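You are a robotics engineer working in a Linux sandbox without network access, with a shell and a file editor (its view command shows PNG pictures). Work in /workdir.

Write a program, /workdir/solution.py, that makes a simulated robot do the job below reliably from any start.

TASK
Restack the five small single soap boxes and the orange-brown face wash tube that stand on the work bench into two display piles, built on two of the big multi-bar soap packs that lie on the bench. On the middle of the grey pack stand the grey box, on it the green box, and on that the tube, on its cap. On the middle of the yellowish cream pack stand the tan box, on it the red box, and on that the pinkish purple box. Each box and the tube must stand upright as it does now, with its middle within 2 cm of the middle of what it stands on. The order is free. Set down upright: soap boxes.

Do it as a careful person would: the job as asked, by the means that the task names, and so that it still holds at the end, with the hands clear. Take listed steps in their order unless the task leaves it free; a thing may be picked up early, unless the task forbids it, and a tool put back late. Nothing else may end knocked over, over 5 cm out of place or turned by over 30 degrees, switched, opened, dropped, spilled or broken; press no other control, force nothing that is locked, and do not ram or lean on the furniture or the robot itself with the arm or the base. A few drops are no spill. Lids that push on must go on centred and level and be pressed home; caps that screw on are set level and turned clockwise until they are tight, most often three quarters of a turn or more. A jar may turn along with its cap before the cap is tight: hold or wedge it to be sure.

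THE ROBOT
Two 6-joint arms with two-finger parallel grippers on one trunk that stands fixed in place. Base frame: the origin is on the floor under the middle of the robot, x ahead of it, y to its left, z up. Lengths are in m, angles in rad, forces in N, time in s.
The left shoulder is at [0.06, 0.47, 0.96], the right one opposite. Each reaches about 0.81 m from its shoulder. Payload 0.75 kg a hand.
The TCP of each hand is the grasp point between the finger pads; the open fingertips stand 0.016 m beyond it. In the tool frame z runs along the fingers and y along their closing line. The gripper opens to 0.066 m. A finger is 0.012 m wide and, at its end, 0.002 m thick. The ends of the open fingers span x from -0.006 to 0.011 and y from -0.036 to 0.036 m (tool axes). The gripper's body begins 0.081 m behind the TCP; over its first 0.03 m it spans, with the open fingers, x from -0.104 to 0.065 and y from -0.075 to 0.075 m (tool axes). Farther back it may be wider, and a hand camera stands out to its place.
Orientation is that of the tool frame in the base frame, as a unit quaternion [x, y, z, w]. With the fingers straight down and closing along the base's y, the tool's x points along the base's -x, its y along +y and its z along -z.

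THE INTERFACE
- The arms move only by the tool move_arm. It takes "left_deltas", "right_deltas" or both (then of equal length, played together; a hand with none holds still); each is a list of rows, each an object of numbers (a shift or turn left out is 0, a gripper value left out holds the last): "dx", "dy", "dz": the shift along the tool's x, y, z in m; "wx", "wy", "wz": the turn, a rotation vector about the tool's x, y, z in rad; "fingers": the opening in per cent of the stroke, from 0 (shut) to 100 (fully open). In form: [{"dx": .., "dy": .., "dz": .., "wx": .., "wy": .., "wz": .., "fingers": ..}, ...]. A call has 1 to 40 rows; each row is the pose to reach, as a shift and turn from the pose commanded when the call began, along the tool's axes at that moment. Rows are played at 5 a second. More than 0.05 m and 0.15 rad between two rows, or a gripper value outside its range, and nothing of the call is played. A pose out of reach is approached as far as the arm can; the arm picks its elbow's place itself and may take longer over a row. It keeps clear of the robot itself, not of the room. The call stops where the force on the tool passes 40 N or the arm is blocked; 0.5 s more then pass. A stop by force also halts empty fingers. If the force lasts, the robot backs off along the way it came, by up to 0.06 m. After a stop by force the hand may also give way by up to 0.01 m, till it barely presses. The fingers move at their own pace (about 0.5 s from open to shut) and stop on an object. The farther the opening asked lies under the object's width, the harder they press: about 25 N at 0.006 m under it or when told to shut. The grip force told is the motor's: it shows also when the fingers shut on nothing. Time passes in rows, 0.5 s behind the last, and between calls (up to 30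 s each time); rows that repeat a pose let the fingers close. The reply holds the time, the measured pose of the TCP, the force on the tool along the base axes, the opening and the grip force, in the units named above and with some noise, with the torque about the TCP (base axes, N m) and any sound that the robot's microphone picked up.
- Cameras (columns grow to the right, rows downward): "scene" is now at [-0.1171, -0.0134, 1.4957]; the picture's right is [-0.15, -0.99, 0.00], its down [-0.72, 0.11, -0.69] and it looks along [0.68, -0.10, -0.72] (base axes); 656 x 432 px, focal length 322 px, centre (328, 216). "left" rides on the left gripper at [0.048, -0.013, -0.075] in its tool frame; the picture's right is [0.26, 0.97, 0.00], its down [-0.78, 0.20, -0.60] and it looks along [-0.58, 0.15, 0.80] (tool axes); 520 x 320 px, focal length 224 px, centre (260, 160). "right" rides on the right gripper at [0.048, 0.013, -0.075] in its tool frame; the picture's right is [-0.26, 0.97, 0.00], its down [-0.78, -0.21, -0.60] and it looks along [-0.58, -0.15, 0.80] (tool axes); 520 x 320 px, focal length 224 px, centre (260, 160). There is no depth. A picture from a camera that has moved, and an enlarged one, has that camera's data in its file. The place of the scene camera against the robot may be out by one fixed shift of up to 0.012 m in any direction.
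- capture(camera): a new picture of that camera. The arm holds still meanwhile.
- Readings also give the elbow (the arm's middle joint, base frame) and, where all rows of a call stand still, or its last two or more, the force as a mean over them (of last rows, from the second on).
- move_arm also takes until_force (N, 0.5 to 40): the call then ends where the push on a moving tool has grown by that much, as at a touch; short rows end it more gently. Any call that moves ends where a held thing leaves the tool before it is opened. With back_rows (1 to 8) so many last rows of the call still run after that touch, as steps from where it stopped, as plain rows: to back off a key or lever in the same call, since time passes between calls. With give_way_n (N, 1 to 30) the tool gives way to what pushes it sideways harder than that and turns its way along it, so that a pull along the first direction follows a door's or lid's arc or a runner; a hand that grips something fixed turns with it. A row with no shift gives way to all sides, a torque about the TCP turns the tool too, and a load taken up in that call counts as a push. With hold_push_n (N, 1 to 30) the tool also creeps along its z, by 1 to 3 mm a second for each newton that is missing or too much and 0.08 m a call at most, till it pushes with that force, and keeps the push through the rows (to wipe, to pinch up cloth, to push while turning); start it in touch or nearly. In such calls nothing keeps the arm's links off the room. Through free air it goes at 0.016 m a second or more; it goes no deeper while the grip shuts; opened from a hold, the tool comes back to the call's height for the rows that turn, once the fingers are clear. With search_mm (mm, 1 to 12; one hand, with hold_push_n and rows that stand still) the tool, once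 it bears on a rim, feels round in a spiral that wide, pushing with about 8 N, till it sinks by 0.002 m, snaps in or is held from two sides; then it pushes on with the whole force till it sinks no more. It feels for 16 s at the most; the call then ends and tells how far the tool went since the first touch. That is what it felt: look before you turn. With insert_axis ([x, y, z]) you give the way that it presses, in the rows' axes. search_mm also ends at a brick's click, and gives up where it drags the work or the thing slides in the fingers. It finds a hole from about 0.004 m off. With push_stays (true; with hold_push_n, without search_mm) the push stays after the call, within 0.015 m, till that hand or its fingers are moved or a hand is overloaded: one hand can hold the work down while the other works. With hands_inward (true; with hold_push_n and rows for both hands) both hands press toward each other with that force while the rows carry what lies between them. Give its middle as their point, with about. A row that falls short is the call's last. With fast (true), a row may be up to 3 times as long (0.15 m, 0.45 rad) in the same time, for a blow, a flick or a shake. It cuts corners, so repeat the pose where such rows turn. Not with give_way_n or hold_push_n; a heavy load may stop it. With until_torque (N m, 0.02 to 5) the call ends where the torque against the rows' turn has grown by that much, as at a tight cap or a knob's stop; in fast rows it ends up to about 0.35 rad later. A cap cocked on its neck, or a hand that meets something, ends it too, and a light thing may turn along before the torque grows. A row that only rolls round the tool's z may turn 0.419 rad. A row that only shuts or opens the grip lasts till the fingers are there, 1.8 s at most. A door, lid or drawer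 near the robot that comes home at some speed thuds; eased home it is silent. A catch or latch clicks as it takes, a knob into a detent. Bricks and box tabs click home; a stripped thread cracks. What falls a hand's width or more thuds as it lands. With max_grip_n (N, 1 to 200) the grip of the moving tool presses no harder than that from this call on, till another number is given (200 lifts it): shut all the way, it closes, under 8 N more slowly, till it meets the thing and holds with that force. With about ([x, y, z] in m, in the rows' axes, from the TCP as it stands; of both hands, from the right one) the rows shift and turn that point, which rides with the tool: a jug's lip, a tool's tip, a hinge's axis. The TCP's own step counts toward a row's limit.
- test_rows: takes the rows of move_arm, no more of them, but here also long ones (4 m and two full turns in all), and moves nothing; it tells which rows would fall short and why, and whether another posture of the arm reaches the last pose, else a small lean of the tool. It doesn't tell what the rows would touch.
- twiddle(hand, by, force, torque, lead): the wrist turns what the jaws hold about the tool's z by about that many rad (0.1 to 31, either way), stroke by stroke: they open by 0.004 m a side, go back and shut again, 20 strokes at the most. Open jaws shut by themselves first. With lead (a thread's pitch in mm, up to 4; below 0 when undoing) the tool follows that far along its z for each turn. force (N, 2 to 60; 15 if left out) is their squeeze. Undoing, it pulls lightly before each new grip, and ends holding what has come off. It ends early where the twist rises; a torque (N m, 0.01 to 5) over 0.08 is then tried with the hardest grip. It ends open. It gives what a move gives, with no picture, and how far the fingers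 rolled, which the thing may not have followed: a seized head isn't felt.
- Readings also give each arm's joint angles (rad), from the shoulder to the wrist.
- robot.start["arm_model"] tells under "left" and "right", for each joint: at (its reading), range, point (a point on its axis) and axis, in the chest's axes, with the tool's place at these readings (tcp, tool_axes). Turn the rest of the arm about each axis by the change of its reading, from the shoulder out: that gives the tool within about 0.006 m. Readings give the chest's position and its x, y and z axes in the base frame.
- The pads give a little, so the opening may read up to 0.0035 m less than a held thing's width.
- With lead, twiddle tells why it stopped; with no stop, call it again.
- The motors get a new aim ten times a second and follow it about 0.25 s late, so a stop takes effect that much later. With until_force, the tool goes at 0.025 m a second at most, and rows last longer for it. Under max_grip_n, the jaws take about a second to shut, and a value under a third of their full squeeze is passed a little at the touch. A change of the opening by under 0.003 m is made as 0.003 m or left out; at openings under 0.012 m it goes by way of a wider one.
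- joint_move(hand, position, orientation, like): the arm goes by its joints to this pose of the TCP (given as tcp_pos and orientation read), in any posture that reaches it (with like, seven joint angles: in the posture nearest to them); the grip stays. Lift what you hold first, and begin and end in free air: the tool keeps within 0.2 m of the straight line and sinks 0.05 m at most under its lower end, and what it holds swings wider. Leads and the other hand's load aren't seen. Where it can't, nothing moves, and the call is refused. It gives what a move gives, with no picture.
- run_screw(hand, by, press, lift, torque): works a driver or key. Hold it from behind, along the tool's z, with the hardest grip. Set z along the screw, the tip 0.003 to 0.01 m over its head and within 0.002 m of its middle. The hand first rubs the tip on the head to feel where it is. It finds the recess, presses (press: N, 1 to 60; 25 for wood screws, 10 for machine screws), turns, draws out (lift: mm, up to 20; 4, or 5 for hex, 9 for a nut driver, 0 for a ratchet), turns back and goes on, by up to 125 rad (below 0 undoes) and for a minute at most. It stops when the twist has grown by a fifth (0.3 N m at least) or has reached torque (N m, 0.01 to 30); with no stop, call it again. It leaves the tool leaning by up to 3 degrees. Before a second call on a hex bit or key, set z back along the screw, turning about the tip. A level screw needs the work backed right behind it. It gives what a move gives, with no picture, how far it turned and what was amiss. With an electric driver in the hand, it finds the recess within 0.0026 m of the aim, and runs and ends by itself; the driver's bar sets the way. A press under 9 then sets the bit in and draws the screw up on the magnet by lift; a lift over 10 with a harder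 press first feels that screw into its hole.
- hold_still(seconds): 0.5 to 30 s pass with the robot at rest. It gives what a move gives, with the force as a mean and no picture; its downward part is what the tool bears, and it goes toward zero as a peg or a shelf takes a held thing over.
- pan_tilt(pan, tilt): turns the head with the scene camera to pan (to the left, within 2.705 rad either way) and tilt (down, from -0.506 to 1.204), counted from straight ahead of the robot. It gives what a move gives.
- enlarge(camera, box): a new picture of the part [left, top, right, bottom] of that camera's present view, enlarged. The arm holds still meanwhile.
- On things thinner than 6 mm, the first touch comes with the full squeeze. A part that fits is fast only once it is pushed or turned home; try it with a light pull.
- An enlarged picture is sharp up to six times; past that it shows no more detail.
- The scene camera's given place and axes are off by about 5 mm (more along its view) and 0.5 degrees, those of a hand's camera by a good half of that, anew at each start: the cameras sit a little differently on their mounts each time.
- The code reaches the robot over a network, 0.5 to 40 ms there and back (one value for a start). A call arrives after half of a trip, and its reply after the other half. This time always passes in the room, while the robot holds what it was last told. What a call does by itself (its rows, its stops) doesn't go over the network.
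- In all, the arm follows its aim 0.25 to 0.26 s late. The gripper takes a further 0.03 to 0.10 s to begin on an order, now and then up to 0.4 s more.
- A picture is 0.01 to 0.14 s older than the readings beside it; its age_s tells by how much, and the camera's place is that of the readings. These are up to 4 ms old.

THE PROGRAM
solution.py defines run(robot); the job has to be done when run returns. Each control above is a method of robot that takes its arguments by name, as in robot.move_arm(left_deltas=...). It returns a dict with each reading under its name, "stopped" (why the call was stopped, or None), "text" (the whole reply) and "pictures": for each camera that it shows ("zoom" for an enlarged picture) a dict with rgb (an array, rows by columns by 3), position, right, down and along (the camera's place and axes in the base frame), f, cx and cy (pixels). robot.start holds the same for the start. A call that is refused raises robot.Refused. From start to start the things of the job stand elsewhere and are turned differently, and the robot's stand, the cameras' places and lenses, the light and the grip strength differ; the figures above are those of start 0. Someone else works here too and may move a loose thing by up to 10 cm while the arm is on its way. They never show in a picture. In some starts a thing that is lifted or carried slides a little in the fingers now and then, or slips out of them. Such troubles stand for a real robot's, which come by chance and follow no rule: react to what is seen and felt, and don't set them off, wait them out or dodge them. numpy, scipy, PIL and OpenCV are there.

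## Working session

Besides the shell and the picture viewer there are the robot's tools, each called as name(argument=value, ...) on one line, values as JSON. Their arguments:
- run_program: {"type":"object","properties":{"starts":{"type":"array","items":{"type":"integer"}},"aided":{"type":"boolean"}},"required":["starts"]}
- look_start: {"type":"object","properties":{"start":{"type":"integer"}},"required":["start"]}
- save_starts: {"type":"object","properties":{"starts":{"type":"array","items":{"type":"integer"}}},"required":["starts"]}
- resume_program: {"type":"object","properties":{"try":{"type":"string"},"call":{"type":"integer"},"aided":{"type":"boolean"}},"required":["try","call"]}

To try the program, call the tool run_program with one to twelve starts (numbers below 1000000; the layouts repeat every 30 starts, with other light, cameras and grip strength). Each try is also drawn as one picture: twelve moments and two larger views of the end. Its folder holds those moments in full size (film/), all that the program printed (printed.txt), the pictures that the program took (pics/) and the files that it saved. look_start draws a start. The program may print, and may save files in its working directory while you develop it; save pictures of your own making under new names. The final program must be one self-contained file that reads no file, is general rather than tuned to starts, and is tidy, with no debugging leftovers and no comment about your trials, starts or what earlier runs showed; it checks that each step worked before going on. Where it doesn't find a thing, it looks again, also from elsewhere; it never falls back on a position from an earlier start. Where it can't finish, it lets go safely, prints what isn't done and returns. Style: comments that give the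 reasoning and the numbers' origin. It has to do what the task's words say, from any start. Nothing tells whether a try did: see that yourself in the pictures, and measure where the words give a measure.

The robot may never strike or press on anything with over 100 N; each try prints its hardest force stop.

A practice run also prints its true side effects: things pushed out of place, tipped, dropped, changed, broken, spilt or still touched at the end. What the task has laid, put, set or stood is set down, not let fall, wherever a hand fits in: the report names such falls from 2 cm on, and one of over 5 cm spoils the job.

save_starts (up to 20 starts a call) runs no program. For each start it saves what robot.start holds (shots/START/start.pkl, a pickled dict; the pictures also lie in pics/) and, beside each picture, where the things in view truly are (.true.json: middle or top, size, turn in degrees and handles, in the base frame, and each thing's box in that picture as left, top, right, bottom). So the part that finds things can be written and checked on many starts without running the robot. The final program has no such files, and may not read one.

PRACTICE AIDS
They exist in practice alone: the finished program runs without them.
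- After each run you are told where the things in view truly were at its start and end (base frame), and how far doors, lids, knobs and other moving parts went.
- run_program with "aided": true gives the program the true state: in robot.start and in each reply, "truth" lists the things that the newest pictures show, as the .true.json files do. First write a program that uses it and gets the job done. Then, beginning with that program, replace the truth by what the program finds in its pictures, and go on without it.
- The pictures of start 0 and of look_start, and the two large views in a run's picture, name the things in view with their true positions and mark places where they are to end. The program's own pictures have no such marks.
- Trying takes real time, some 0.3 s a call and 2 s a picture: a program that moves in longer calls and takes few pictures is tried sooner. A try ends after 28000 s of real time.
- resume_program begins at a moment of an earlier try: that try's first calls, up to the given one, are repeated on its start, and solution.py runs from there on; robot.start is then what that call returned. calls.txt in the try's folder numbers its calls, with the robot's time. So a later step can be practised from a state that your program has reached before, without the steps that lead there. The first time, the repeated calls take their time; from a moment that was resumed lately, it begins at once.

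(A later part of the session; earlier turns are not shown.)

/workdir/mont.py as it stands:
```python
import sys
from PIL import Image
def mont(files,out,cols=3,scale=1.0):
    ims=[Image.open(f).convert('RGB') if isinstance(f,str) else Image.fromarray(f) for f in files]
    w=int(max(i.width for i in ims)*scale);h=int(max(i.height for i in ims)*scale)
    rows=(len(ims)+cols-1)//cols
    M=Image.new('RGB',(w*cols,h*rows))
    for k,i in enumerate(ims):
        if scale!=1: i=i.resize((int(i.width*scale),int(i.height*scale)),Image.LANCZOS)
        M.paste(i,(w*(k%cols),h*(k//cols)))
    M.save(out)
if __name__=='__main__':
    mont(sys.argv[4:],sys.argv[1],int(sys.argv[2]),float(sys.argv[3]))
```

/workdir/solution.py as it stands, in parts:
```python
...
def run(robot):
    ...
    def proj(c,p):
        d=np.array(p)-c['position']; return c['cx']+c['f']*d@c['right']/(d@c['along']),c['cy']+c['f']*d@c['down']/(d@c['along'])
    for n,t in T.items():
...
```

run_program(starts=[0,1,2,3,4,5,6,7,8,9,10,11], aided=true)

```text
start 0: the program ran to its end; ended at 21 s after 24 calls; force stops 0; side effects: none; picture: runs/004_start0/film.png
truly, at the start (base frame, m): menthol soap box middle [0.377, -0.016, 0.882], turned 90.0 degrees; dusty rose soap pack middle [0.574, 0.137, 0.879], turned 41.0 degrees; shea soap box middle [0.471, -0.322, 0.882], turned 90.0 degrees; dusty lemon soap pack middle [0.536, -0.131, 0.878], turned 138.0 degrees; aloe soap box middle [0.446, 0.018, 0.882], turned 90.0 degrees; tulsi soap box middle [0.564, -0.326, 0.882], turned 90.0 degrees; honey soap box middle [0.436, -0.502, 0.882], turned 90.0 degrees; clay face wash tube middle [0.486, 0.326, 0.935], turned -5.0 degrees
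truly, at the end (base frame, m): menthol soap box middle [0.377, -0.016, 0.882], turned 90.0 degrees; dusty rose soap pack middle [0.574, 0.137, 0.879], turned 41.0 degrees; shea soap box middle [0.471, -0.322, 0.882], turned 90.0 degrees; dusty lemon soap pack middle [0.536, -0.131, 0.878], turned 138.0 degrees; aloe soap box middle [0.446, 0.018, 0.882], turned 90.0 degrees; tulsi soap box middle [0.564, -0.326, 0.882], turned 90.0 degrees; honey soap box middle [0.436, -0.502, 0.882], turned 90.0 degrees; clay face wash tube middle [0.486, 0.326, 0.935], turned -5.0 degrees
truly, parts that move: stamp's sprung foot slides from 0 (shut) to 12 (open) mm: -0 at the start, -0 to -0 on the way, -0 at the end

start 1: the program ran to its end; ended at 21 s after 24 calls; force stops 0; side effects: none; picture: runs/004_start1/film.png
truly, at the start (base frame, m): menthol soap box middle [0.385, 0.236, 0.882], turned 90.0 degrees; dusty rose soap pack middle [0.476, 0.096, 0.879], turned 117.0 degrees; shea soap box middle [0.388, -0.039, 0.882], turned 90.0 degrees; dusty lemon soap pack middle [0.5, -0.134, 0.878], turned 3.0 degrees; aloe soap box middle [0.528, 0.317, 0.882], turned 90.0 degrees; tulsi soap box middle [0.4, -0.205, 0.882], turned 90.0 degrees; honey soap box middle [0.4, -0.32, 0.882], turned 90.0 degrees; clay face wash tube middle [0.528, 0.401, 0.935], turned -170.0 degrees; dusty aqua soap pack middle [0.67, 0.1, 0.878], turned 90.0 degrees
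truly, at the end (base frame, m): menthol soap box middle [0.385, 0.236, 0.882], turned 90.0 degrees; dusty rose soap pack middle [0.476, 0.096, 0.879], turned 117.0 degrees; shea soap box middle [0.388, -0.039, 0.882], turned 90.0 degrees; dusty lemon soap pack middle [0.5, -0.134, 0.878], turned 3.0 degrees; aloe soap box middle [0.528, 0.317, 0.882], turned 90.0 degrees; tulsi soap box middle [0.4, -0.205, 0.882], turned 90.0 degrees; honey soap box middle [0.4, -0.32, 0.882], turned 90.0 degrees; clay face wash tube middle [0.528, 0.401, 0.935], turned -170.0 degrees; self-inking stamp middle [0.62, -0.37, 0.894], turned -90.0 degrees
truly, parts that move: stamp's sprung foot slides from 0 (shut) to 12 (open) mm: -0 at the start, -0 to -0 on the way, -0 at the end

start 2: the program ran to its end; ended at 20 s after 24 calls; force stops 0; side effects: none; picture: runs/004_start2/film.png
truly, at the start (base frame, m): menthol soap box middle [0.384, 0.163, 0.882], turned 90.0 degrees; dusty rose soap pack middle [0.464, 0.139, 0.879], turned -178.0 degrees; shea soap box middle [0.366, -0.171, 0.882], turned 90.0 degrees; dusty lemon soap pack middle [0.566, -0.114, 0.878], turned 148.0 degrees; aloe soap box middle [0.472, 0.335, 0.882], turned 90.0 degrees; tulsi soap box middle [0.521, -0.26, 0.882], turned 90.0 degrees; honey soap box middle [0.559, -0.367, 0.882], turned 90.0 degrees; clay face wash tube middle [0.579, 0.169, 0.935], turned -14.0 degrees
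truly, at the end (base frame, m): menthol soap box middle [0.384, 0.163, 0.882], turned 90.0 degrees; dusty rose soap pack middle [0.464, 0.139, 0.879], turned -178.0 degrees; shea soap box middle [0.366, -0.171, 0.882], turned 90.0 degrees; dusty lemon soap pack middle [0.566, -0.114, 0.878], turned 148.0 degrees; aloe soap box middle [0.472, 0.335, 0.882], turned 90.0 degrees; tulsi soap box middle [0.521, -0.26, 0.882], turned 90.0 degrees; honey soap box middle [0.559, -0.367, 0.882], turned 90.0 degrees; clay face wash tube middle [0.579, 0.169, 0.935], turned -14.0 degrees
truly, parts that move: stamp's sprung foot slides from 0 (shut) to 12 (open) mm: -0 at the start, -0 to -0 on the way, -0 at the end; print key slides from 0 (shut) to 2 (open) mm: -0 at the start, -0 to -0 on the way, -0 at the end

start 3: the program ran to its end; ended at 21 s after 24 calls; force stops 0; side effects: none; picture: runs/004_start3/film.png
truly, at the start (base frame, m): menthol soap box middle [0.476, 0.185, 0.882], turned 90.0 degrees; dusty rose soap pack middle [0.614, 0.162, 0.879], turned 100.0 degrees; shea soap box middle [0.457, -0.073, 0.882], turned 90.0 degrees; dusty lemon soap pack middle [0.606, -0.03, 0.878], turned 113.0 degrees; aloe soap box middle [0.527, 0.428, 0.882], turned 90.0 degrees; tulsi soap box middle [0.421, -0.224, 0.882], turned 90.0 degrees; honey soap box middle [0.605, -0.274, 0.882], turned 90.0 degrees; clay face wash tube middle [0.614, 0.511, 0.935], turned -14.0 degrees
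truly, at the end (base frame, m): menthol soap box middle [0.476, 0.185, 0.882], turned 90.0 degrees; dusty rose soap pack middle [0.614, 0.162, 0.879], turned 100.0 degrees; shea soap box middle [0.457, -0.073, 0.882], turned 90.0 degrees; dusty lemon soap pack middle [0.606, -0.03, 0.878], turned 113.0 degrees; aloe soap box middle [0.527, 0.428, 0.882], turned 90.0 degrees; tulsi soap box middle [0.421, -0.224, 0.882], turned 90.0 degrees; honey soap box middle [0.605, -0.274, 0.882], turned 90.0 degrees; clay face wash tube middle [0.614, 0.511, 0.935], turned -14.0 degrees
truly, parts that move: stamp's sprung foot slides from 0 (shut) to 12 (open) mm: -0 at the start, -0 to -0 on the way, -0 at the end

start 4: the program ran to its end; ended at 21 s after 24 calls; force stops 0; side effects: none; picture: runs/004_start4/film.png
truly, at the start (base frame, m): menthol soap box middle [0.386, 0.065, 0.882], turned 90.0 degrees; dusty rose soap pack middle [0.505, 0.027, 0.879], turned -88.0 degrees; shea soap box middle [0.424, -0.087, 0.882], turned 90.0 degrees; dusty lemon soap pack middle [0.541, -0.184, 0.878], turned -107.0 degrees; aloe soap box middle [0.437, 0.328, 0.882], turned 90.0 degrees; tulsi soap box middle [0.428, -0.288, 0.882], turned 90.0 degrees; honey soap box middle [0.498, -0.336, 0.882], turned 90.0 degrees; clay face wash tube middle [0.564, 0.428, 0.935], turned -179.0 degrees
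truly, at the end (base frame, m): menthol soap box middle [0.386, 0.065, 0.882], turned 90.0 degrees; dusty rose soap pack middle [0.505, 0.027, 0.879], turned -88.0 degrees; shea soap box middle [0.424, -0.087, 0.882], turned 90.0 degrees; dusty lemon soap pack middle [0.541, -0.184, 0.878], turned -107.0 degrees; aloe soap box middle [0.437, 0.328, 0.882], turned 90.0 degrees; tulsi soap box middle [0.428, -0.288, 0.882], turned 90.0 degrees; honey soap box middle [0.498, -0.336, 0.882], turned 90.0 degrees; clay face wash tube middle [0.564, 0.428, 0.935], turned -179.0 degrees
truly, parts that move: stamp's sprung foot slides from 0 (shut) to 12 (open) mm: -0 at the start, -0 to -0 on the way, -0 at the end

start 5: the program ran to its end; ended at 20 s after 24 calls; force stops 0; side effects: none; picture: runs/004_start5/film.png
truly, at the start (base frame, m): menthol soap box middle [0.384, 0.073, 0.882], turned 90.0 degrees; dusty rose soap pack middle [0.497, -0.039, 0.879], turned 121.0 degrees; shea soap box middle [0.308, -0.195, 0.882], turned 90.0 degrees; dusty lemon soap pack middle [0.5, -0.17, 0.878], turned 90.0 degrees; aloe soap box middle [0.354, 0.197, 0.882], turned 90.0 degrees; tulsi soap box middle [0.515, -0.344, 0.882], turned 90.0 degrees; honey soap box middle [0.385, -0.48, 0.882], turned 90.0 degrees; clay face wash tube middle [0.444, 0.366, 0.935], turned -105.0 degrees; shelf care card middle [0.62, -0.32, 0.85], turned -90.0 degrees
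truly, at the end (base frame, m): menthol soap box middle [0.384, 0.073, 0.882], turned 90.0 degrees; dusty rose soap pack middle [0.497, -0.039, 0.879], turned 121.0 degrees; shea soap box middle [0.308, -0.195, 0.882], turned 90.0 degrees; dusty lemon soap pack middle [0.5, -0.17, 0.878], turned 90.0 degrees; aloe soap box middle [0.354, 0.197, 0.882], turned 90.0 degrees; tulsi soap box middle [0.515, -0.344, 0.882], turned 90.0 degrees; honey soap box middle [0.385, -0.48, 0.882], turned 90.0 degrees; clay face wash tube middle [0.444, 0.366, 0.935], turned -105.0 degrees; self-inking stamp middle [0.62, -0.47, 0.894], turned -90.0 degrees
truly, parts that move: stamp's sprung foot slides from 0 (shut) to 12 (open) mm: -0 at the start, -0 to -0 on the way, -0 at the end

start 6: the program ran to its end; ended at 20 s after 24 calls; force stops 0; side effects: none; picture: runs/004_start6/film.png
truly, at the start (base frame, m): menthol soap box middle [0.346, 0.163, 0.882], turned 90.0 degrees; dusty rose soap pack middle [0.54, 0.15, 0.879], turned 142.0 degrees; shea soap box middle [0.354, -0.096, 0.882], turned 90.0 degrees; dusty lemon soap pack middle [0.465, -0.083, 0.878], turned -35.0 degrees; aloe soap box middle [0.43, 0.189, 0.882], turned 90.0 degrees; tulsi soap box middle [0.365, -0.331, 0.882], turned 90.0 degrees; honey soap box middle [0.457, -0.426, 0.882], turned 90.0 degrees; clay face wash tube middle [0.513, 0.37, 0.935], turned -134.0 degrees; shelf care card middle [0.62, -0.32, 0.85], turned -90.0 degrees; sticky herbal soap pack middle [0.68, -0.13, 0.878], turned 90.0 degrees
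truly, at the end (base frame, m): menthol soap box middle [0.346, 0.163, 0.882], turned 90.0 degrees; dusty rose soap pack middle [0.54, 0.15, 0.879], turned 142.0 degrees; shea soap box middle [0.354, -0.096, 0.882], turned 90.0 degrees; dusty lemon soap pack middle [0.465, -0.083, 0.878], turned -35.0 degrees; aloe soap box middle [0.43, 0.189, 0.882], turned 90.0 degrees; tulsi soap box middle [0.365, -0.331, 0.882], turned 90.0 degrees; honey soap box middle [0.457, -0.426, 0.882], turned 90.0 degrees; clay face wash tube middle [0.513, 0.37, 0.935], turned -134.0 degrees; self-inking stamp middle [0.62, -0.47, 0.894], turned -90.0 degrees
truly, parts that move: stamp's sprung foot slides from 0 (shut) to 12 (open) mm: -0 at the start, -0 to -0 on the way, -0 at the end

start 7: the program ran to its end; ended at 21 s after 24 calls; force stops 0; side effects: none; picture: runs/004_start7/film.png
truly, at the start (base frame, m): menthol soap box middle [0.367, 0.015, 0.882], turned 90.0 degrees; dusty rose soap pack middle [0.476, 0.051, 0.879], turned 115.0 degrees; shea soap box middle [0.321, -0.178, 0.882], turned 90.0 degrees; dusty lemon soap pack middle [0.488, -0.132, 0.878], turned 22.0 degrees; aloe soap box middle [0.392, 0.293, 0.882], turned 90.0 degrees; tulsi soap box middle [0.318, -0.373, 0.882], turned 90.0 degrees; honey soap box middle [0.436, -0.391, 0.882], turned 90.0 degrees; clay face wash tube middle [0.476, 0.358, 0.935], turned 67.0 degrees
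truly, at the end (base frame, m): menthol soap box middle [0.367, 0.015, 0.882], turned 90.0 degrees; dusty rose soap pack middle [0.476, 0.051, 0.879], turned 115.0 degrees; shea soap box middle [0.321, -0.178, 0.882], turned 90.0 degrees; dusty lemon soap pack middle [0.488, -0.132, 0.878], turned 22.0 degrees; aloe soap box middle [0.392, 0.293, 0.882], turned 90.0 degrees; tulsi soap box middle [0.318, -0.373, 0.882], turned 90.0 degrees; honey soap box middle [0.436, -0.391, 0.882], turned 90.0 degrees; clay face wash tube middle [0.476, 0.358, 0.935], turned 67.0 degrees; self-inking stamp middle [0.62, -0.47, 0.894], turned -90.0 degrees
truly, parts that move: stamp's sprung foot slides from 0 (shut) to 12 (open) mm: -0 at the start, -0 to -0 on the way, -0 at the end

start 8: the program ran to its end; ended at 21 s after 24 calls; force stops 0; side effects: none; picture: runs/004_start8/film.png
truly, at the start (base frame, m): menthol soap box middle [0.454, 0.031, 0.882], turned 90.0 degrees; dusty rose soap pack middle [0.612, 0.068, 0.879], turned -159.0 degrees; shea soap box middle [0.424, -0.197, 0.882], turned 90.0 degrees; dusty lemon soap pack middle [0.606, -0.119, 0.878], turned 11.0 degrees; aloe soap box middle [0.436, 0.229, 0.882], turned 90.0 degrees; tulsi soap box middle [0.576, -0.269, 0.882], turned 90.0 degrees; honey soap box middle [0.49, -0.465, 0.882], turned 90.0 degrees; clay face wash tube middle [0.527, 0.347, 0.935], turned -26.0 degrees
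truly, at the end (base frame, m): menthol soap box middle [0.454, 0.031, 0.882], turned 90.0 degrees; dusty rose soap pack middle [0.612, 0.068, 0.879], turned -159.0 degrees; shea soap box middle [0.424, -0.197, 0.882], turned 90.0 degrees; dusty lemon soap pack middle [0.606, -0.119, 0.878], turned 11.0 degrees; aloe soap box middle [0.436, 0.229, 0.882], turned 90.0 degrees; tulsi soap box middle [0.576, -0.269, 0.882], turned 90.0 degrees; honey soap box middle [0.49, -0.465, 0.882], turned 90.0 degrees; clay face wash tube middle [0.527, 0.347, 0.935], turned -26.0 degrees
truly, parts that move: stamp's sprung foot slides from 0 (shut) to 12 (open) mm: -0 at the start, -0 to -0 on the way, -0 at the end

start 9: the program ran to its end; ended at 21 s after 24 calls; force stops 0; side effects: none; picture: runs/004_start9/film.png
truly, at the start (base frame, m): menthol soap box middle [0.463, 0.02, 0.882], turned 90.0 degrees; dusty rose soap pack middle [0.444, 0.153, 0.879], turned 7.0 degrees; shea soap box middle [0.394, -0.071, 0.882], turned 90.0 degrees; dusty lemon soap pack middle [0.502, -0.137, 0.878], turned 165.0 degrees; aloe soap box middle [0.342, 0.218, 0.882], turned 90.0 degrees; tulsi soap box middle [0.361, -0.282, 0.882], turned 90.0 degrees; honey soap box middle [0.507, -0.362, 0.882], turned 90.0 degrees; clay face wash tube middle [0.445, 0.452, 0.935], turned 172.0 degrees
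truly, at the end (base frame, m): menthol soap box middle [0.463, 0.02, 0.882], turned 90.0 degrees; dusty rose soap pack middle [0.444, 0.153, 0.879], turned 7.0 degrees; shea soap box middle [0.394, -0.071, 0.882], turned 90.0 degrees; dusty lemon soap pack middle [0.502, -0.137, 0.878], turned 165.0 degrees; aloe soap box middle [0.342, 0.218, 0.882], turned 90.0 degrees; tulsi soap box middle [0.361, -0.282, 0.882], turned 90.0 degrees; honey soap box middle [0.507, -0.362, 0.882], turned 90.0 degrees; clay face wash tube middle [0.445, 0.452, 0.935], turned 172.0 degrees
truly, parts that move: stamp's sprung foot slides from 0 (shut) to 12 (open) mm: -0 at the start, -0 to -0 on the way, -0 at the end

start 10: the program ran to its end; ended at 20 s after 24 calls; force stops 0; side effects: none; picture: runs/004_start10/film.png
truly, at the start (base frame, m): menthol soap box middle [0.314, 0.1, 0.882], turned 90.0 degrees; dusty rose soap pack middle [0.481, 0.139, 0.879], turned 154.0 degrees; shea soap box middle [0.312, -0.114, 0.882], turned 90.0 degrees; dusty lemon soap pack middle [0.496, -0.037, 0.878], turned 28.0 degrees; aloe soap box middle [0.312, 0.337, 0.882], turned 90.0 degrees; tulsi soap box middle [0.396, -0.122, 0.882], turned 90.0 degrees; honey soap box middle [0.538, -0.264, 0.882], turned 90.0 degrees; clay face wash tube middle [0.419, 0.312, 0.935], turned -105.0 degrees; shelf care card middle [0.62, -0.17, 0.85], turned -90.0 degrees
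truly, at the end (base frame, m): menthol soap box middle [0.314, 0.1, 0.882], turned 90.0 degrees; dusty rose soap pack middle [0.481, 0.139, 0.879], turned 154.0 degrees; shea soap box middle [0.312, -0.114, 0.882], turned 90.0 degrees; dusty lemon soap pack middle [0.496, -0.037, 0.878], turned 28.0 degrees; aloe soap box middle [0.312, 0.337, 0.882], turned 90.0 degrees; tulsi soap box middle [0.396, -0.122, 0.882], turned 90.0 degrees; honey soap box middle [0.538, -0.264, 0.882], turned 90.0 degrees; clay face wash tube middle [0.419, 0.312, 0.935], turned -105.0 degrees
truly, parts that move: stamp's sprung foot slides from 0 (shut) to 12 (open) mm: -0 at the start, -0 to -0 on the way, -0 at the end; print key slides from 0 (shut) to 2 (open) mm: -0 at the start, -0 to -0 on the way, -0 at the end

start 11: the program ran to its end; ended at 20 s after 24 calls; force stops 0; side effects: none; picture: runs/004_start11/film.png
truly, at the start (base frame, m): menthol soap box middle [0.384, 0.005, 0.882], turned 90.0 degrees; dusty rose soap pack middle [0.523, 0.144, 0.879], turned -79.0 degrees; shea soap box middle [0.527, -0.156, 0.882], turned 90.0 degrees; dusty lemon soap pack middle [0.565, -0.017, 0.878], turned 35.0 degrees; aloe soap box middle [0.397, 0.213, 0.882], turned 90.0 degrees; tulsi soap box middle [0.445, -0.301, 0.882], turned 90.0 degrees; honey soap box middle [0.538, -0.404, 0.882], turned 90.0 degrees; clay face wash tube middle [0.545, 0.275, 0.935], turned 6.0 degrees
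truly, at the end (base frame, m): menthol soap box middle [0.384, 0.005, 0.882], turned 90.0 degrees; dusty rose soap pack middle [0.523, 0.144, 0.879], turned -79.0 degrees; shea soap box middle [0.527, -0.156, 0.882], turned 90.0 degrees; dusty lemon soap pack middle [0.565, -0.017, 0.878], turned 35.0 degrees; aloe soap box middle [0.397, 0.213, 0.882], turned 90.0 degrees; tulsi soap box middle [0.445, -0.301, 0.882], turned 90.0 degrees; honey soap box middle [0.538, -0.404, 0.882], turned 90.0 degrees; clay face wash tube middle [0.545, 0.275, 0.935], turned 6.0 degrees
truly, parts that move: stamp's sprung foot slides from 0 (shut) to 12 (open) mm: -0 at the start, -0 to -0 on the way, -0 at the end
```

```bash
cd /workdir; cp solution.py collect1.py; python3 - <<'E'
import pickle,numpy as np
from mont import mont
ims=[]
for s in [2,6,8,10]:
    L=pickle.load(open(f'runs/004_start{s}/log.pkl','rb'))
    ims+=[r['pictures']['zoom']['rgb'] for t,r,st in L if t=='tile']
mont(ims,'pics/a.png',3,1)
for t,r,st in L:
    if t.startswith('hand'): print(r['truth'][:2]);break
E
```

```text
[{'name': 'menthol soap box', 'centre': [0.314, 0.1, 0.882], 'size': [0.09, 0.037, 0.064], 'yaw': 90.0, 'tilt': 0, 'foot_top_z': [0.85, 0.914]}, {'name': 'dusty rose soap pack', 'centre': [0.481, 0.139, 0.879], 'size': [0.072, 0.132, 0.059], 'yaw': 154.0, 'tilt': 0, 'foot_top_z': [0.85, 0.909]}]
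```

View /workdir/pics/a.png

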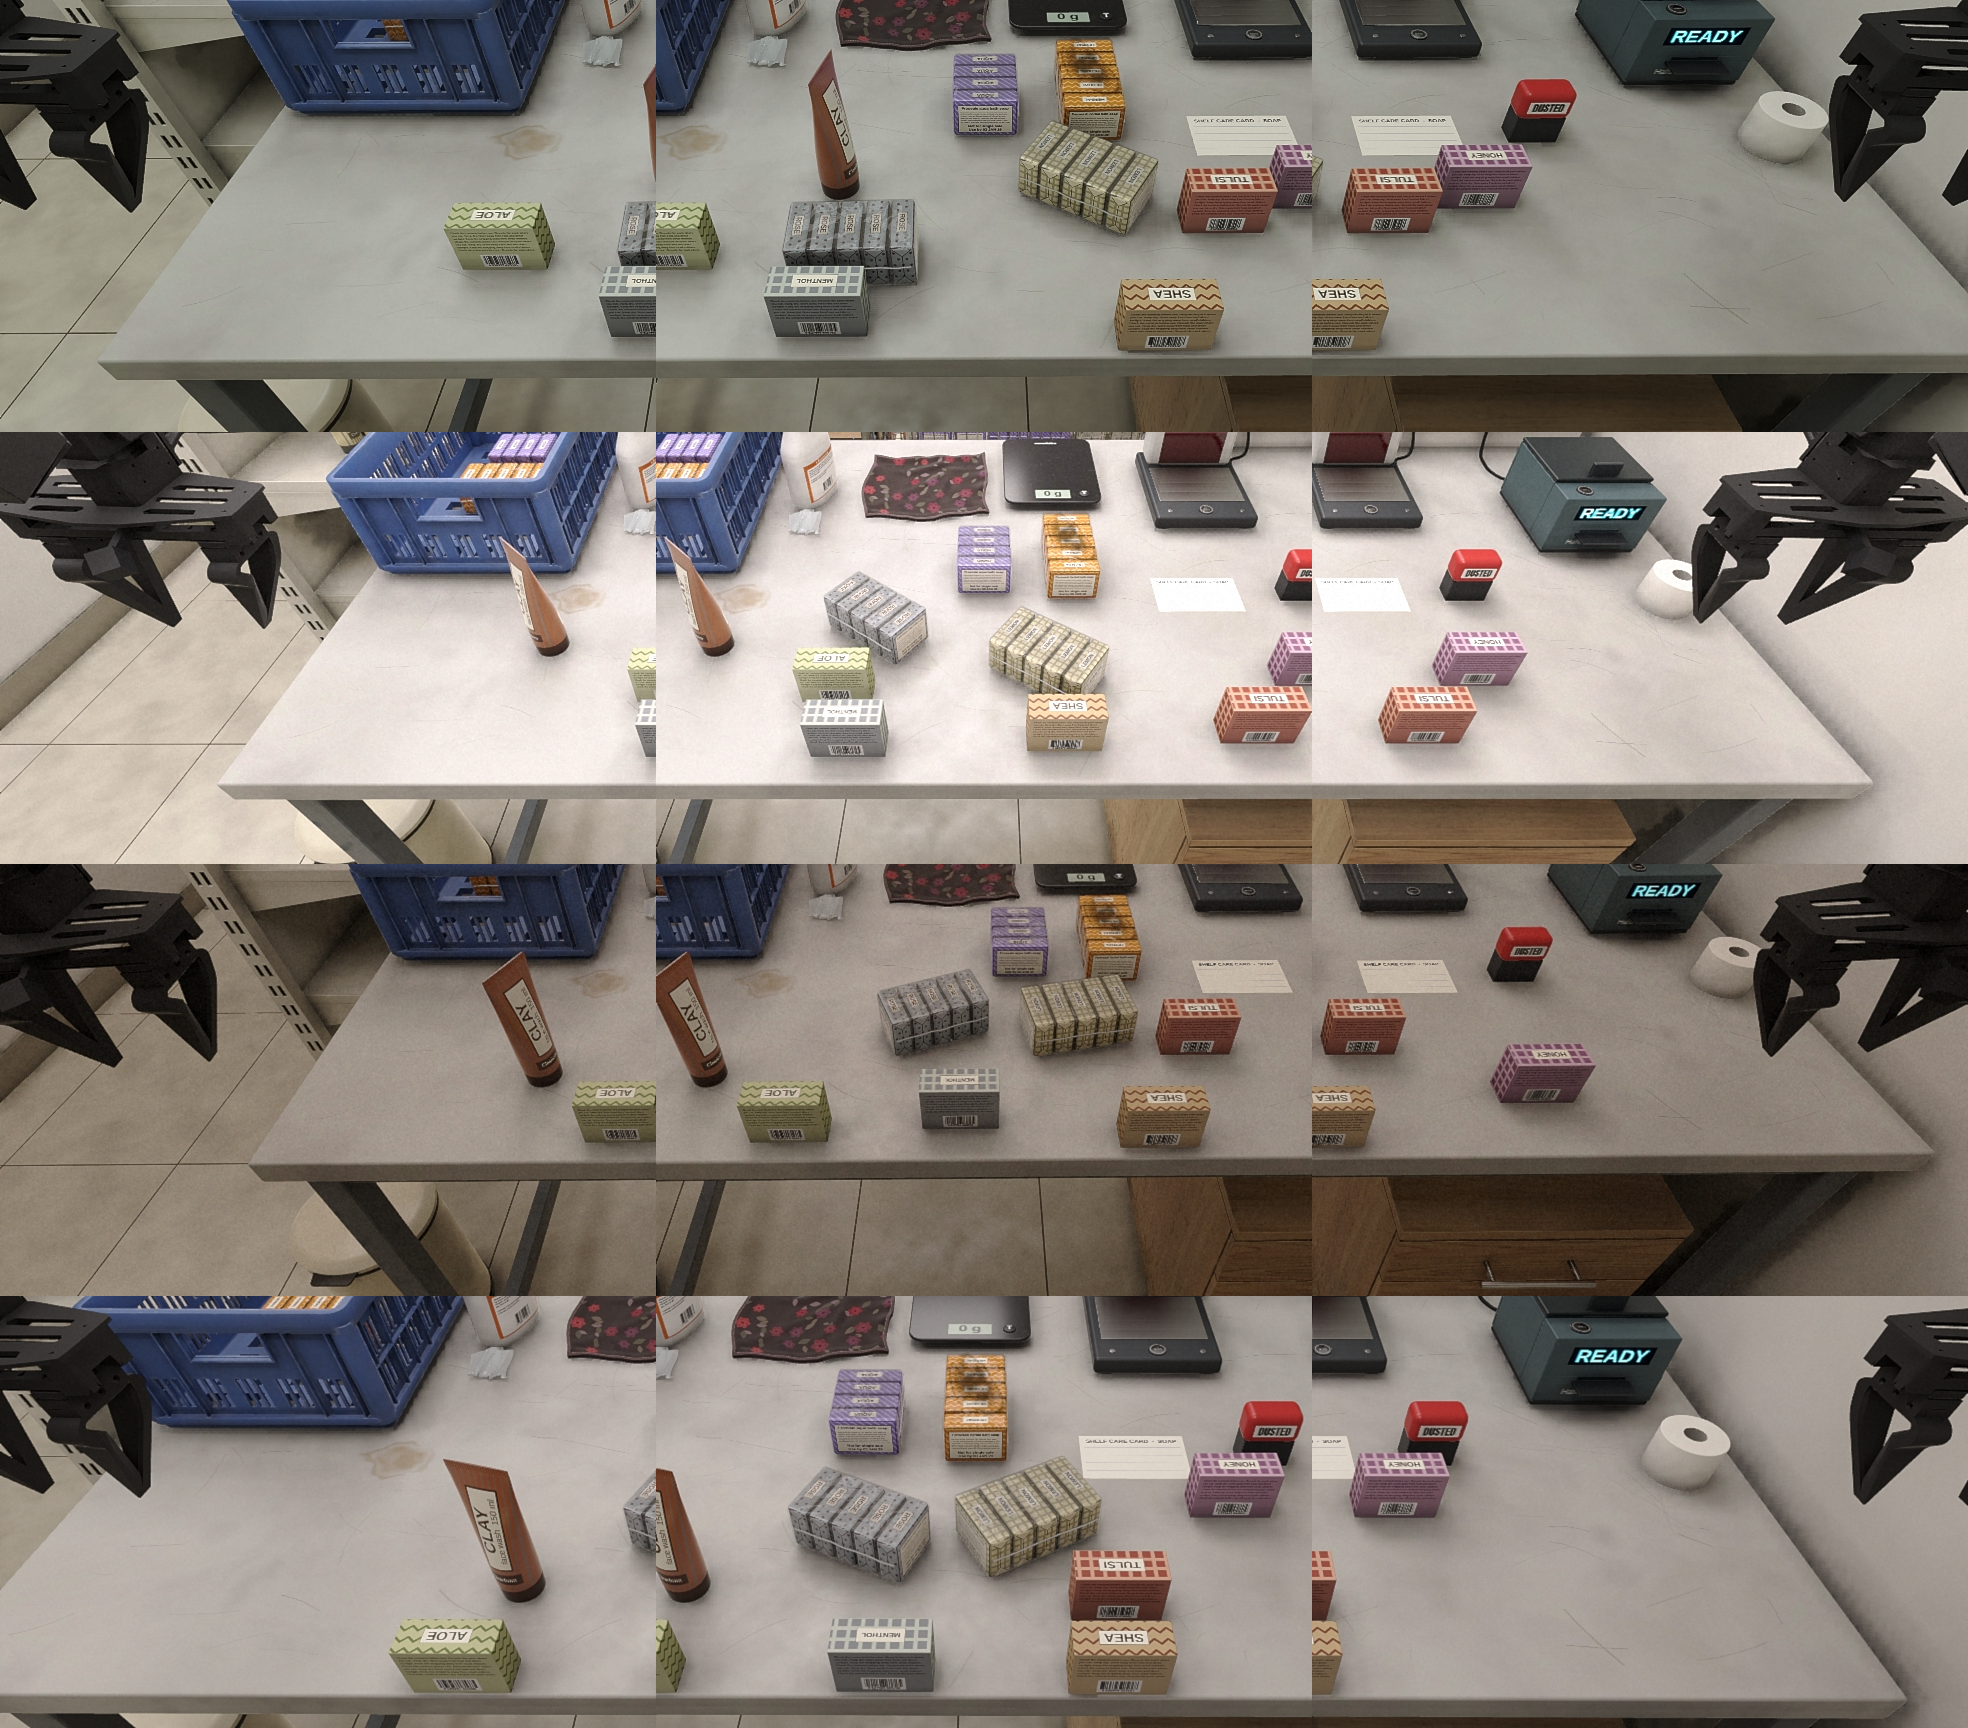

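```bash
cd /workdir; cat > vis0.py <<'E'
import numpy as np, cv2, pickle
from scipy.spatial.transform import Rotation as Rot
from scipy.optimize import least_squares
def frame(p=(0,0,0),R=None):
    T=np.eye(4);T[:3,3]=p
    if R is not None:T[:3,:3]=R
    return T
def rotv(w): return Rot.from_rotvec(w).as_matrix()
def yawf(p,yaw): return frame(p,rotv([0,0,yaw]))
def app(T,P): return P@np.swapaxes(T[...,:3,:3],-1,-2)+T[...,None,:3,3]
def nudge(T,d):
    d=np.asarray(d,float);out=np.broadcast_to(T,d.shape[:-1]+(4,4)).copy()
    out[...,:3,:3]=rotv(d[...,3:])@T[:3,:3];out[...,:3,3]+=d[...,:3];return out
class View:
    def __init__(s,p):
        s.rgb=p['rgb'];s.f=p['f'];s.c=np.array([p['cx'],p['cy']])-0.5
        s.T=frame(p['position'],Rot.from_matrix(np.array([p['right'],p['down'],p['along']]).T).as_matrix())
        s.log=np.log(s.rgb.astype(np.float32)+12)
    def project(s,P):
        Q=(P-s.T[:3,3])@s.T[:3,:3];return Q[...,:2]/np.maximum(Q[...,2:],1e-3)*s.f+s.c
    def px(s,p): return s.f/((p-s.T[:3,3])@s.T[:3,2])
def sample(img,uv):
    sh=uv.shape[:-1];m=uv.reshape(-1,sh[-1],2).astype(np.float32)
    return cv2.remap(img,m,None,cv2.INTER_LINEAR,borderMode=cv2.BORDER_REPLICATE).reshape(sh+img.shape[2:])
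class Shape:
    def __init__(s,rings):
        rings=np.array(rings,float);k,n=rings.shape[:2];s.V=rings.reshape(-1,3)
        F=[[i*n+j,i*n+(j+1)%n,(i+1)*n+(j+1)%n,(i+1)*n+j] for i in range(k-1) for j in range(n)]
        F+=[list(range(n))[::-1],list(range((k-1)*n,k*n))];s.F=F
        s.C=np.array([s.V[f].mean(0) for f in F]);N=np.array([np.cross(s.V[f],s.V[np.roll(f,-1)]).sum(0) for f in F]);s.N=N/np.linalg.norm(N,axis=1)[:,None]
        E={}
        for i,f in enumerate(F):
            for a,b in zip(f,np.roll(f,-1)):E.setdefault((min(a,b),max(a,b)),[]).append(i)
        s.E=np.array(list(E));s.EF=np.array(list(E.values()));s.sharp=(s.N[s.EF[:,0]]*s.N[s.EF[:,1]]).sum(1)<0.5
    def edges(s,T,eye,step=0.003):
        e=(eye-T[:3,3])@T[:3,:3];v=((e-s.C)*s.N).sum(1)>0;a,b=v[s.EF].T
        P=[];D=[];O=[]
        for (i,j),o in zip(s.E[(a!=b)|(a&b&s.sharp)],(a!=b)[(a!=b)|(a&b&s.sharp)]):
            d=s.V[j]-s.V[i];n=max(1,int(round(np.linalg.norm(d)/step)))
            P.append(s.V[i]+((np.arange(n)+.5)/n)[:,None]*d);D+=[d/np.linalg.norm(d)]*n;O+=[o]*n
        return np.concatenate(P),np.array(D),np.array(O)
def cuboid(a,b,c): return Shape([[(x*a/2,y*b/2,z*c/2) for x,y in[(1,1),(-1,1),(-1,-1),(1,-1)]] for z in(-1,1)])
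def edge_score(view,shape,T,w):
    P,D,O=shape.edges(T,view.T[:3,3]);W=app(T,P);uv=view.project(W);t=view.project(app(T,P+1e-4*D))-uv
    n=t[:,::-1]*[1,-1];n/=np.linalg.norm(n,axis=1)[:,None];r=max(w*view.px(T[:3,3]),0.8)
    img=cv2.GaussianBlur(view.log,(0,0),0.6*r)
    def score(Ts):
        uv=view.project(app(Ts,P));d=sample(img,uv+r*n)-sample(img,uv-r*n)
        m=d.mean(-1,keepdims=True);g=np.sqrt(m[...,0]**2+3*((d-m)**2).sum(-1))
        return (g/(g+0.2)).mean(-1)
    return score
def grid(*ax): return np.stack(np.meshgrid(*ax,indexing='ij'),-1).reshape(-1,len(ax))
def draw(view,shape,T,img=None,col=(0,255,0)):
    img=view.rgb.copy() if img is None else img
    P,D,O=shape.edges(T,view.T[:3,3],0.002)
    for u,v in view.project(app(T,P)):
        if 0<=u<img.shape[1]-1 and 0<=v<img.shape[0]-1: img[int(round(v)),int(round(u))]=col
    return img
def fit3(view,shape,T,sched=((0.002,0.002,13,0),(0.0012,0.001,3,0.02),(0.0006,0.0004,3,0.008),(0.0005,0.00015,3,0.003)),z=False):
    for w,st,n,a in sched:
        x=np.arange(-n,n+1)*st;G=grid(x,x,[0],[0],[0],np.arange(-2,3)*a if a else [0])
        Ts=nudge(T,G);s=edge_score(view,shape,T,w)(Ts);T=Ts[s.argmax()]
    return T,s.max()
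BOX=cuboid(0.09,0.037,0.064)
def load(s,run='004'): return pickle.load(open(f'/workdir/runs/{run}_start{s}/log.pkl','rb'))
def tframe(t): return yawf(t['centre'],np.radians(t['yaw']))
E
cat > t1.py <<'E'
from vis0 import *
from mont import mont
from scipy.optimize import minimize
ims=[];CAM={}
for s in range(12):
    L=load(s);TR={t['name']:t for t in L[2][1]['truth']}
    obs=[]
    for tag,r,st in L:
        if tag.startswith('obj') and tag.endswith('box'):
            v=View(r['pictures']['zoom']);T0=tframe(TR[tag[4:]]);T,sc=fit3(v,BOX,T0)
            obs.append((v,T0,T,sc))
            if s in(6,8):ims.append(draw(v,BOX,T)[60:-60,150:-150])
    # camera correction from the fitted corners, then polished on the edges
    Tc=obs[0][0].T.copy()
    def res(d):
        o=[]
        for v,T0,T,sc in obs:
            v.T=Tc;a=v.project(app(T,BOX.V)).mean(0);v.T=nudge(Tc,d);o.append(v.project(app(T0,BOX.V)).mean(0)-a)
        return np.r_[np.ravel(o),d[:3]/0.01,d[3:]/0.01]
    q=least_squares(res,np.zeros(6),x_scale=0.01)
    CAM[s]=nudge(Tc,q.x)
    print(s,np.round(q.x[:3]*1e3,1),np.round(np.degrees(q.x[3:]),2),'res',np.abs(q.fun[:-6]).max().round(1),[ (np.round((T-T0)[:2,3]*1e3).astype(int).tolist(),round(float(sc),2)) for v,T0,T,sc in obs])
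pickle.dump(CAM,open('cam.pkl','wb'))
mont(ims,'pics/a.png',5)
E
time python3 t1.py
```

```text
0 [ 1.2 -9.9 -3.2] [-0.02 -0.02 -0.5 ] res 0.2 [([1, 14], 0.6), ([4, 14], 0.62), ([1, 15], 0.49), ([4, 15], 0.64), ([6, 13], 0.56)]
1 [ 9.8  7.8 -1.4] [ 0.33 -0.25 -0.17] res 0.4 [([-15, -11], 0.46), ([-13, -10], 0.59), ([-17, -11], 0.48), ([-12, -10], 0.64), ([-11, -10], 0.55)]
2 [ 6.4 12.5  7.3] [-0.23 -0.21 -0.55] res 1.9 [([-16, -8], 0.49), ([-15, -2], 0.46), ([-20, -8], 0.43), ([-17, 0], 0.49), ([-17, 4], 0.43)]
3 [5.1 4.8 1. ] [-0.18 -0.03  0.11] res 0.2 [([-6, -4], 0.52), ([-7, -4], 0.59), ([-5, -4], 0.58), ([-8, -3], 0.61), ([-9, -3], 0.51)]
4 [-3.1  5.6  3.4] [-0.17 -0.23 -0.45] res 0.3 [([-4, 0], 0.47), ([-4, 1], 0.47), ([-6, -2], 0.4), ([-3, 3], 0.54), ([-4, 5], 0.43)]
5 [-9.3  3.   7.6] [-0.56  0.43  0.36] res 0.4 [([12, -1], 0.4), ([8, 2], 0.43), ([14, -1], 0.44), ([6, 2], 0.47), ([4, 6], 0.4)]
6 [-2.8  0.2  2.2] [0.07 0.07 0.07] res 0.2 [([2, -2], 0.53), ([2, -1], 0.52), ([2, -2], 0.4), ([2, -1], 0.57), ([2, -1], 0.49)]
7 [3.2 8.3 8.3] [-0.65 -0.2  -0.63] res 1.0 [([-13, 4], 0.41), ([-12, 7], 0.41), ([-14, 1], 0.41), ([-11, 12], 0.49), ([-14, 14], 0.38)]
8 [-2.1 11.   4.8] [-0.04  0.01 -0.59] res 0.9 [([-2, -5], 0.4), ([0, -3], 0.46), ([-4, -6], 0.42), ([0, -1], 0.5), ([2, 0], 0.44)]
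9 [-3.8  2.4  7.6] [-0.49  0.07 -0.15] res 1.1 [([-2, 4], 0.42), ([-1, 5], 0.53), ([0, 2], 0.45), ([-2, 9], 0.5), ([-4, 10], 0.42)]
10 [4.  6.  3.9] [ 0.1  -0.36  0.29] res 1.4 [([-12, -10], 0.41), ([-13, -8], 0.47), ([-11, -13], 0.43), ([-14, -9], 0.52), ([-17, -7], 0.44)]
11 [ 8.1 -1.  -1.1] [ 0.09 -0.01  0.28] res 0.2 [([-7, -2], 0.54), ([-7, -3], 0.61), ([-6, -2], 0.55), ([-8, -3], 0.67), ([-8, -4], 0.55)]
real	0m5.737s
user	0m5.355s
sys	0m0.458s
```

View /workdir/pics/a.png

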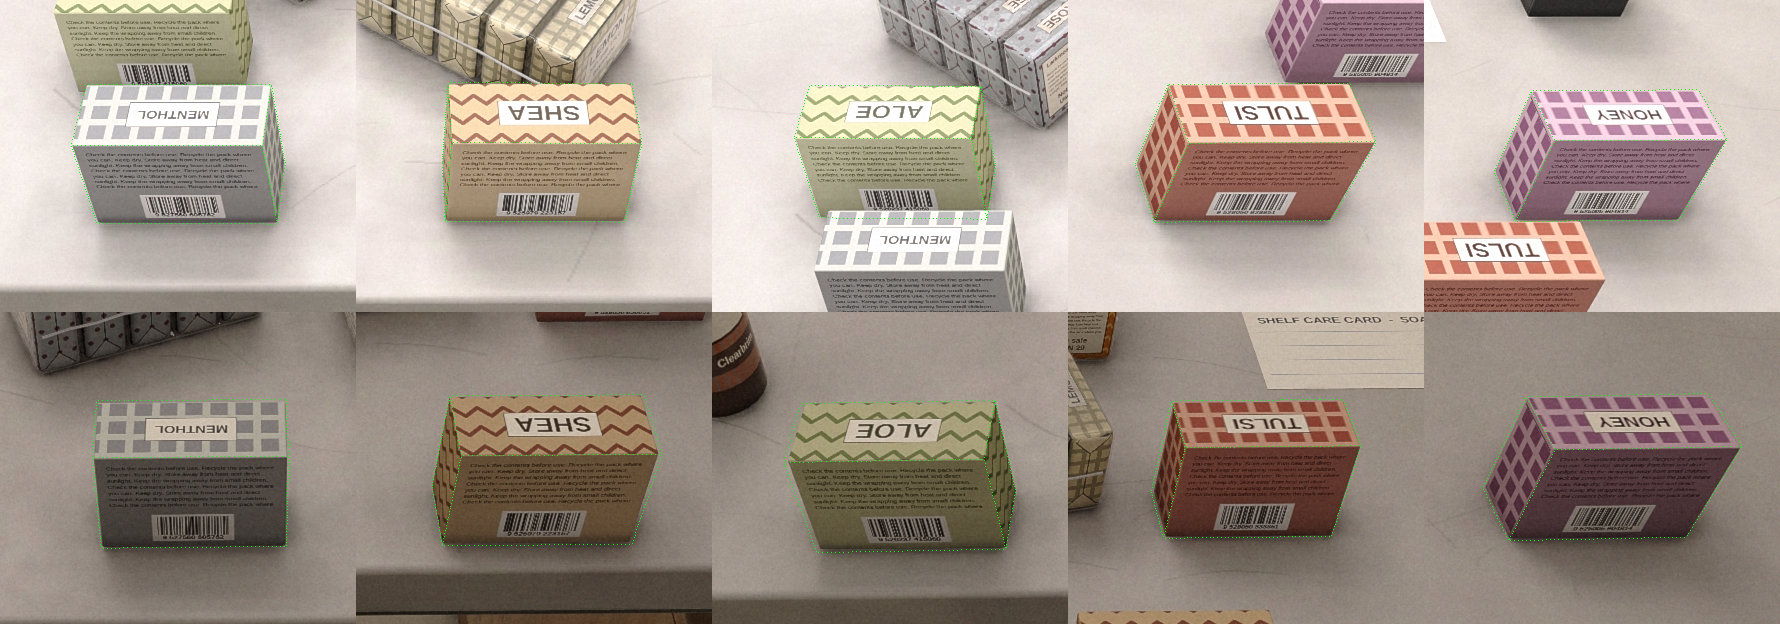

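```bash
cd /workdir; cat >> vis0.py <<'E'
def find_edges(view,shape,T,reach,step=0.002,outline=False):
    """model points, the picture's edge near each, its normal and strength"""
    P,D,O=shape.edges(T,view.T[:3,3],step)
    if outline:P,D=P[O],D[O]
    uv=view.project(app(T,P));t=view.project(app(T,P+1e-4*D))-uv;t/=np.linalg.norm(t,axis=1)[:,None];n=t[:,::-1]*[1,-1]
    k=view.px(T[:3,3]);R=max(2,int(round(reach*k)));o=np.arange(-R-2,R+3)
    img=cv2.GaussianBlur(view.log,(0,0),0.7)
    prof=np.mean([sample(img,uv[:,None]+a*step*k*t[:,None]+o[:,None]*n[:,None]) for a in(-.4,-.2,0,.2,.4)],0)
    d=prof[:,2:]-prof[:,:-2];m=d.mean(-1,keepdims=True);g=np.sqrt(m[...,0]**2+3*((d-m)**2).sum(-1));o=o[1:-1]
    i=(g*np.exp(-0.5*(o/R)**2))[:,1:-1].argmax(1)+1;r=np.arange(len(P));a,b,c=g[r,i-1],g[r,i],g[r,i+1]
    sub=np.clip(0.5*(a-c)/np.minimum(a-2*b+c,-1e-6),-1,1)
    return P,uv+(o[i]+sub)[:,None]*n,n,b/(b+0.1)
E
cat > t2.py <<'E'
from vis0 import *
from mont import mont
CAM=pickle.load(open('cam.pkl','rb'));ims=[]
for s in range(12):
    L=load(s);TR={t['name']:t for t in L[2][1]['truth']}
    obs=[(View(r['pictures']['zoom']),tframe(TR[tag[4:]])) for tag,r,st in L if tag.startswith('obj') and tag.endswith('box')]
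    T00=obs[0][0].T.copy();Tc=CAM[s];x=np.zeros(6+10+3);D0=np.array([.09,.037,.064])
    for reach in(0.002,0.0012,0.001):
        M=[]
        for i,(v,T) in enumerate(obs):
            v.T=nudge(Tc,x[:6]);M.append(find_edges(v,BOX,nudge(T,np.r_[x[6+2*i:8+2*i],0,0,0,0]),reach))
        def res(x):
            o=[]
            for i,((v,T),(P,uv,n,w)) in enumerate(zip(obs,M)):
                v.T=nudge(Tc,x[:6]);o.append(w*((v.project(app(T,P*(1+x[16:]/D0))+np.r_[x[6+2*i:8+2*i],0])-uv)*n).sum(1))
            return np.r_[np.concatenate(o),x[6:16]/0.0001,x[16:]/0.0001]
        q=least_squares(res,x,x_scale=0.001,loss='soft_l1',f_scale=0.5);x=q.x
    CAM[s]=nudge(Tc,x[:6]);dT=CAM[s]
    print(s,np.round((dT-T00)[:3,3]*1e3,1),np.round(np.degrees(Rot.from_matrix(dT[:3,:3]@T00[:3,:3].T).as_rotvec()),2),'dims',np.round(x[16:]*1e3,2),'med',np.median(np.abs(q.fun)).round(2),np.abs(x[6:16]*1e3).max().round(2))
    for tag,r,st in L:
        if tag.endswith('tube'):
            v=View(r['pictures']['zoom']);v.T=CAM[s];T=tframe(TR[tag[4:]]);a=np.arange(24)*np.pi/12
            TB=Shape([np.c_[A*np.cos(a),B*np.sin(a),0*a+z-.085] for z,A,B in[(0,.018,.018),(.02,.018,.018),(.025,.021,.021),(.17,.032,.001)]])
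            ims.append(draw(v,TB,T)[:,190:-190])
pickle.dump(CAM,open('cam2.pkl','wb'))
mont(ims,'pics/a.png',6,1.15)
E
time python3 t2.py
```

```text
0 [ 1.7 -8.3 -4. ] [-0.1  -0.04 -0.58] dims [-0.52 -0.57 -0.58] med 0.23 0.18
1 [11.5  5.5  0.9] [ 0.45 -0.07 -0.07] dims [-0.3  -0.74 -0.47] med 0.2 0.28
2 [4.1 4.6 6.8] [ 0.11 -0.34 -0.21] dims [-0.5  -0.46 -0.59] med 0.21 0.12
3 [5.9 6.1 1.8] [-0.23  0.04  0.07] dims [-0.43 -0.61 -0.55] med 0.21 0.07
4 [-3.7  3.5  2.8] [-0.05 -0.3  -0.35] dims [-0.48 -0.52 -0.61] med 0.2 0.15
5 [-11.   -3.3   8.4] [-0.21  0.37  0.61] dims [-0.48 -0.72 -0.57] med 0.16 0.12
6 [-1.3  1.   3.7] [0.02 0.23 0.05] dims [-0.53 -0.48 -0.62] med 0.2 0.1
7 [ 1.4 -2.4  7.6] [-0.09 -0.34 -0.19] dims [-0.55 -0.58 -0.51] med 0.18 0.15
8 [-3.1  6.3  7.8] [ 0.18  0.1  -0.36] dims [-0.56 -0.64 -0.64] med 0.18 0.05
9 [-6.5 -3.   6. ] [-0.17 -0.17  0.09] dims [-0.26 -0.63 -0.52] med 0.21 0.14
10 [ 7.   7.9 10.7] [-0.06  0.14  0.23] dims [-0.54 -0.55 -0.43] med 0.25 0.21
11 [ 9.  -3.1  1.2] [0.19 0.14 0.38] dims [-0.29 -0.72 -0.29] med 0.21 0.16
real	0m5.793s
user	0m9.613s
sys	0m0.204s
```

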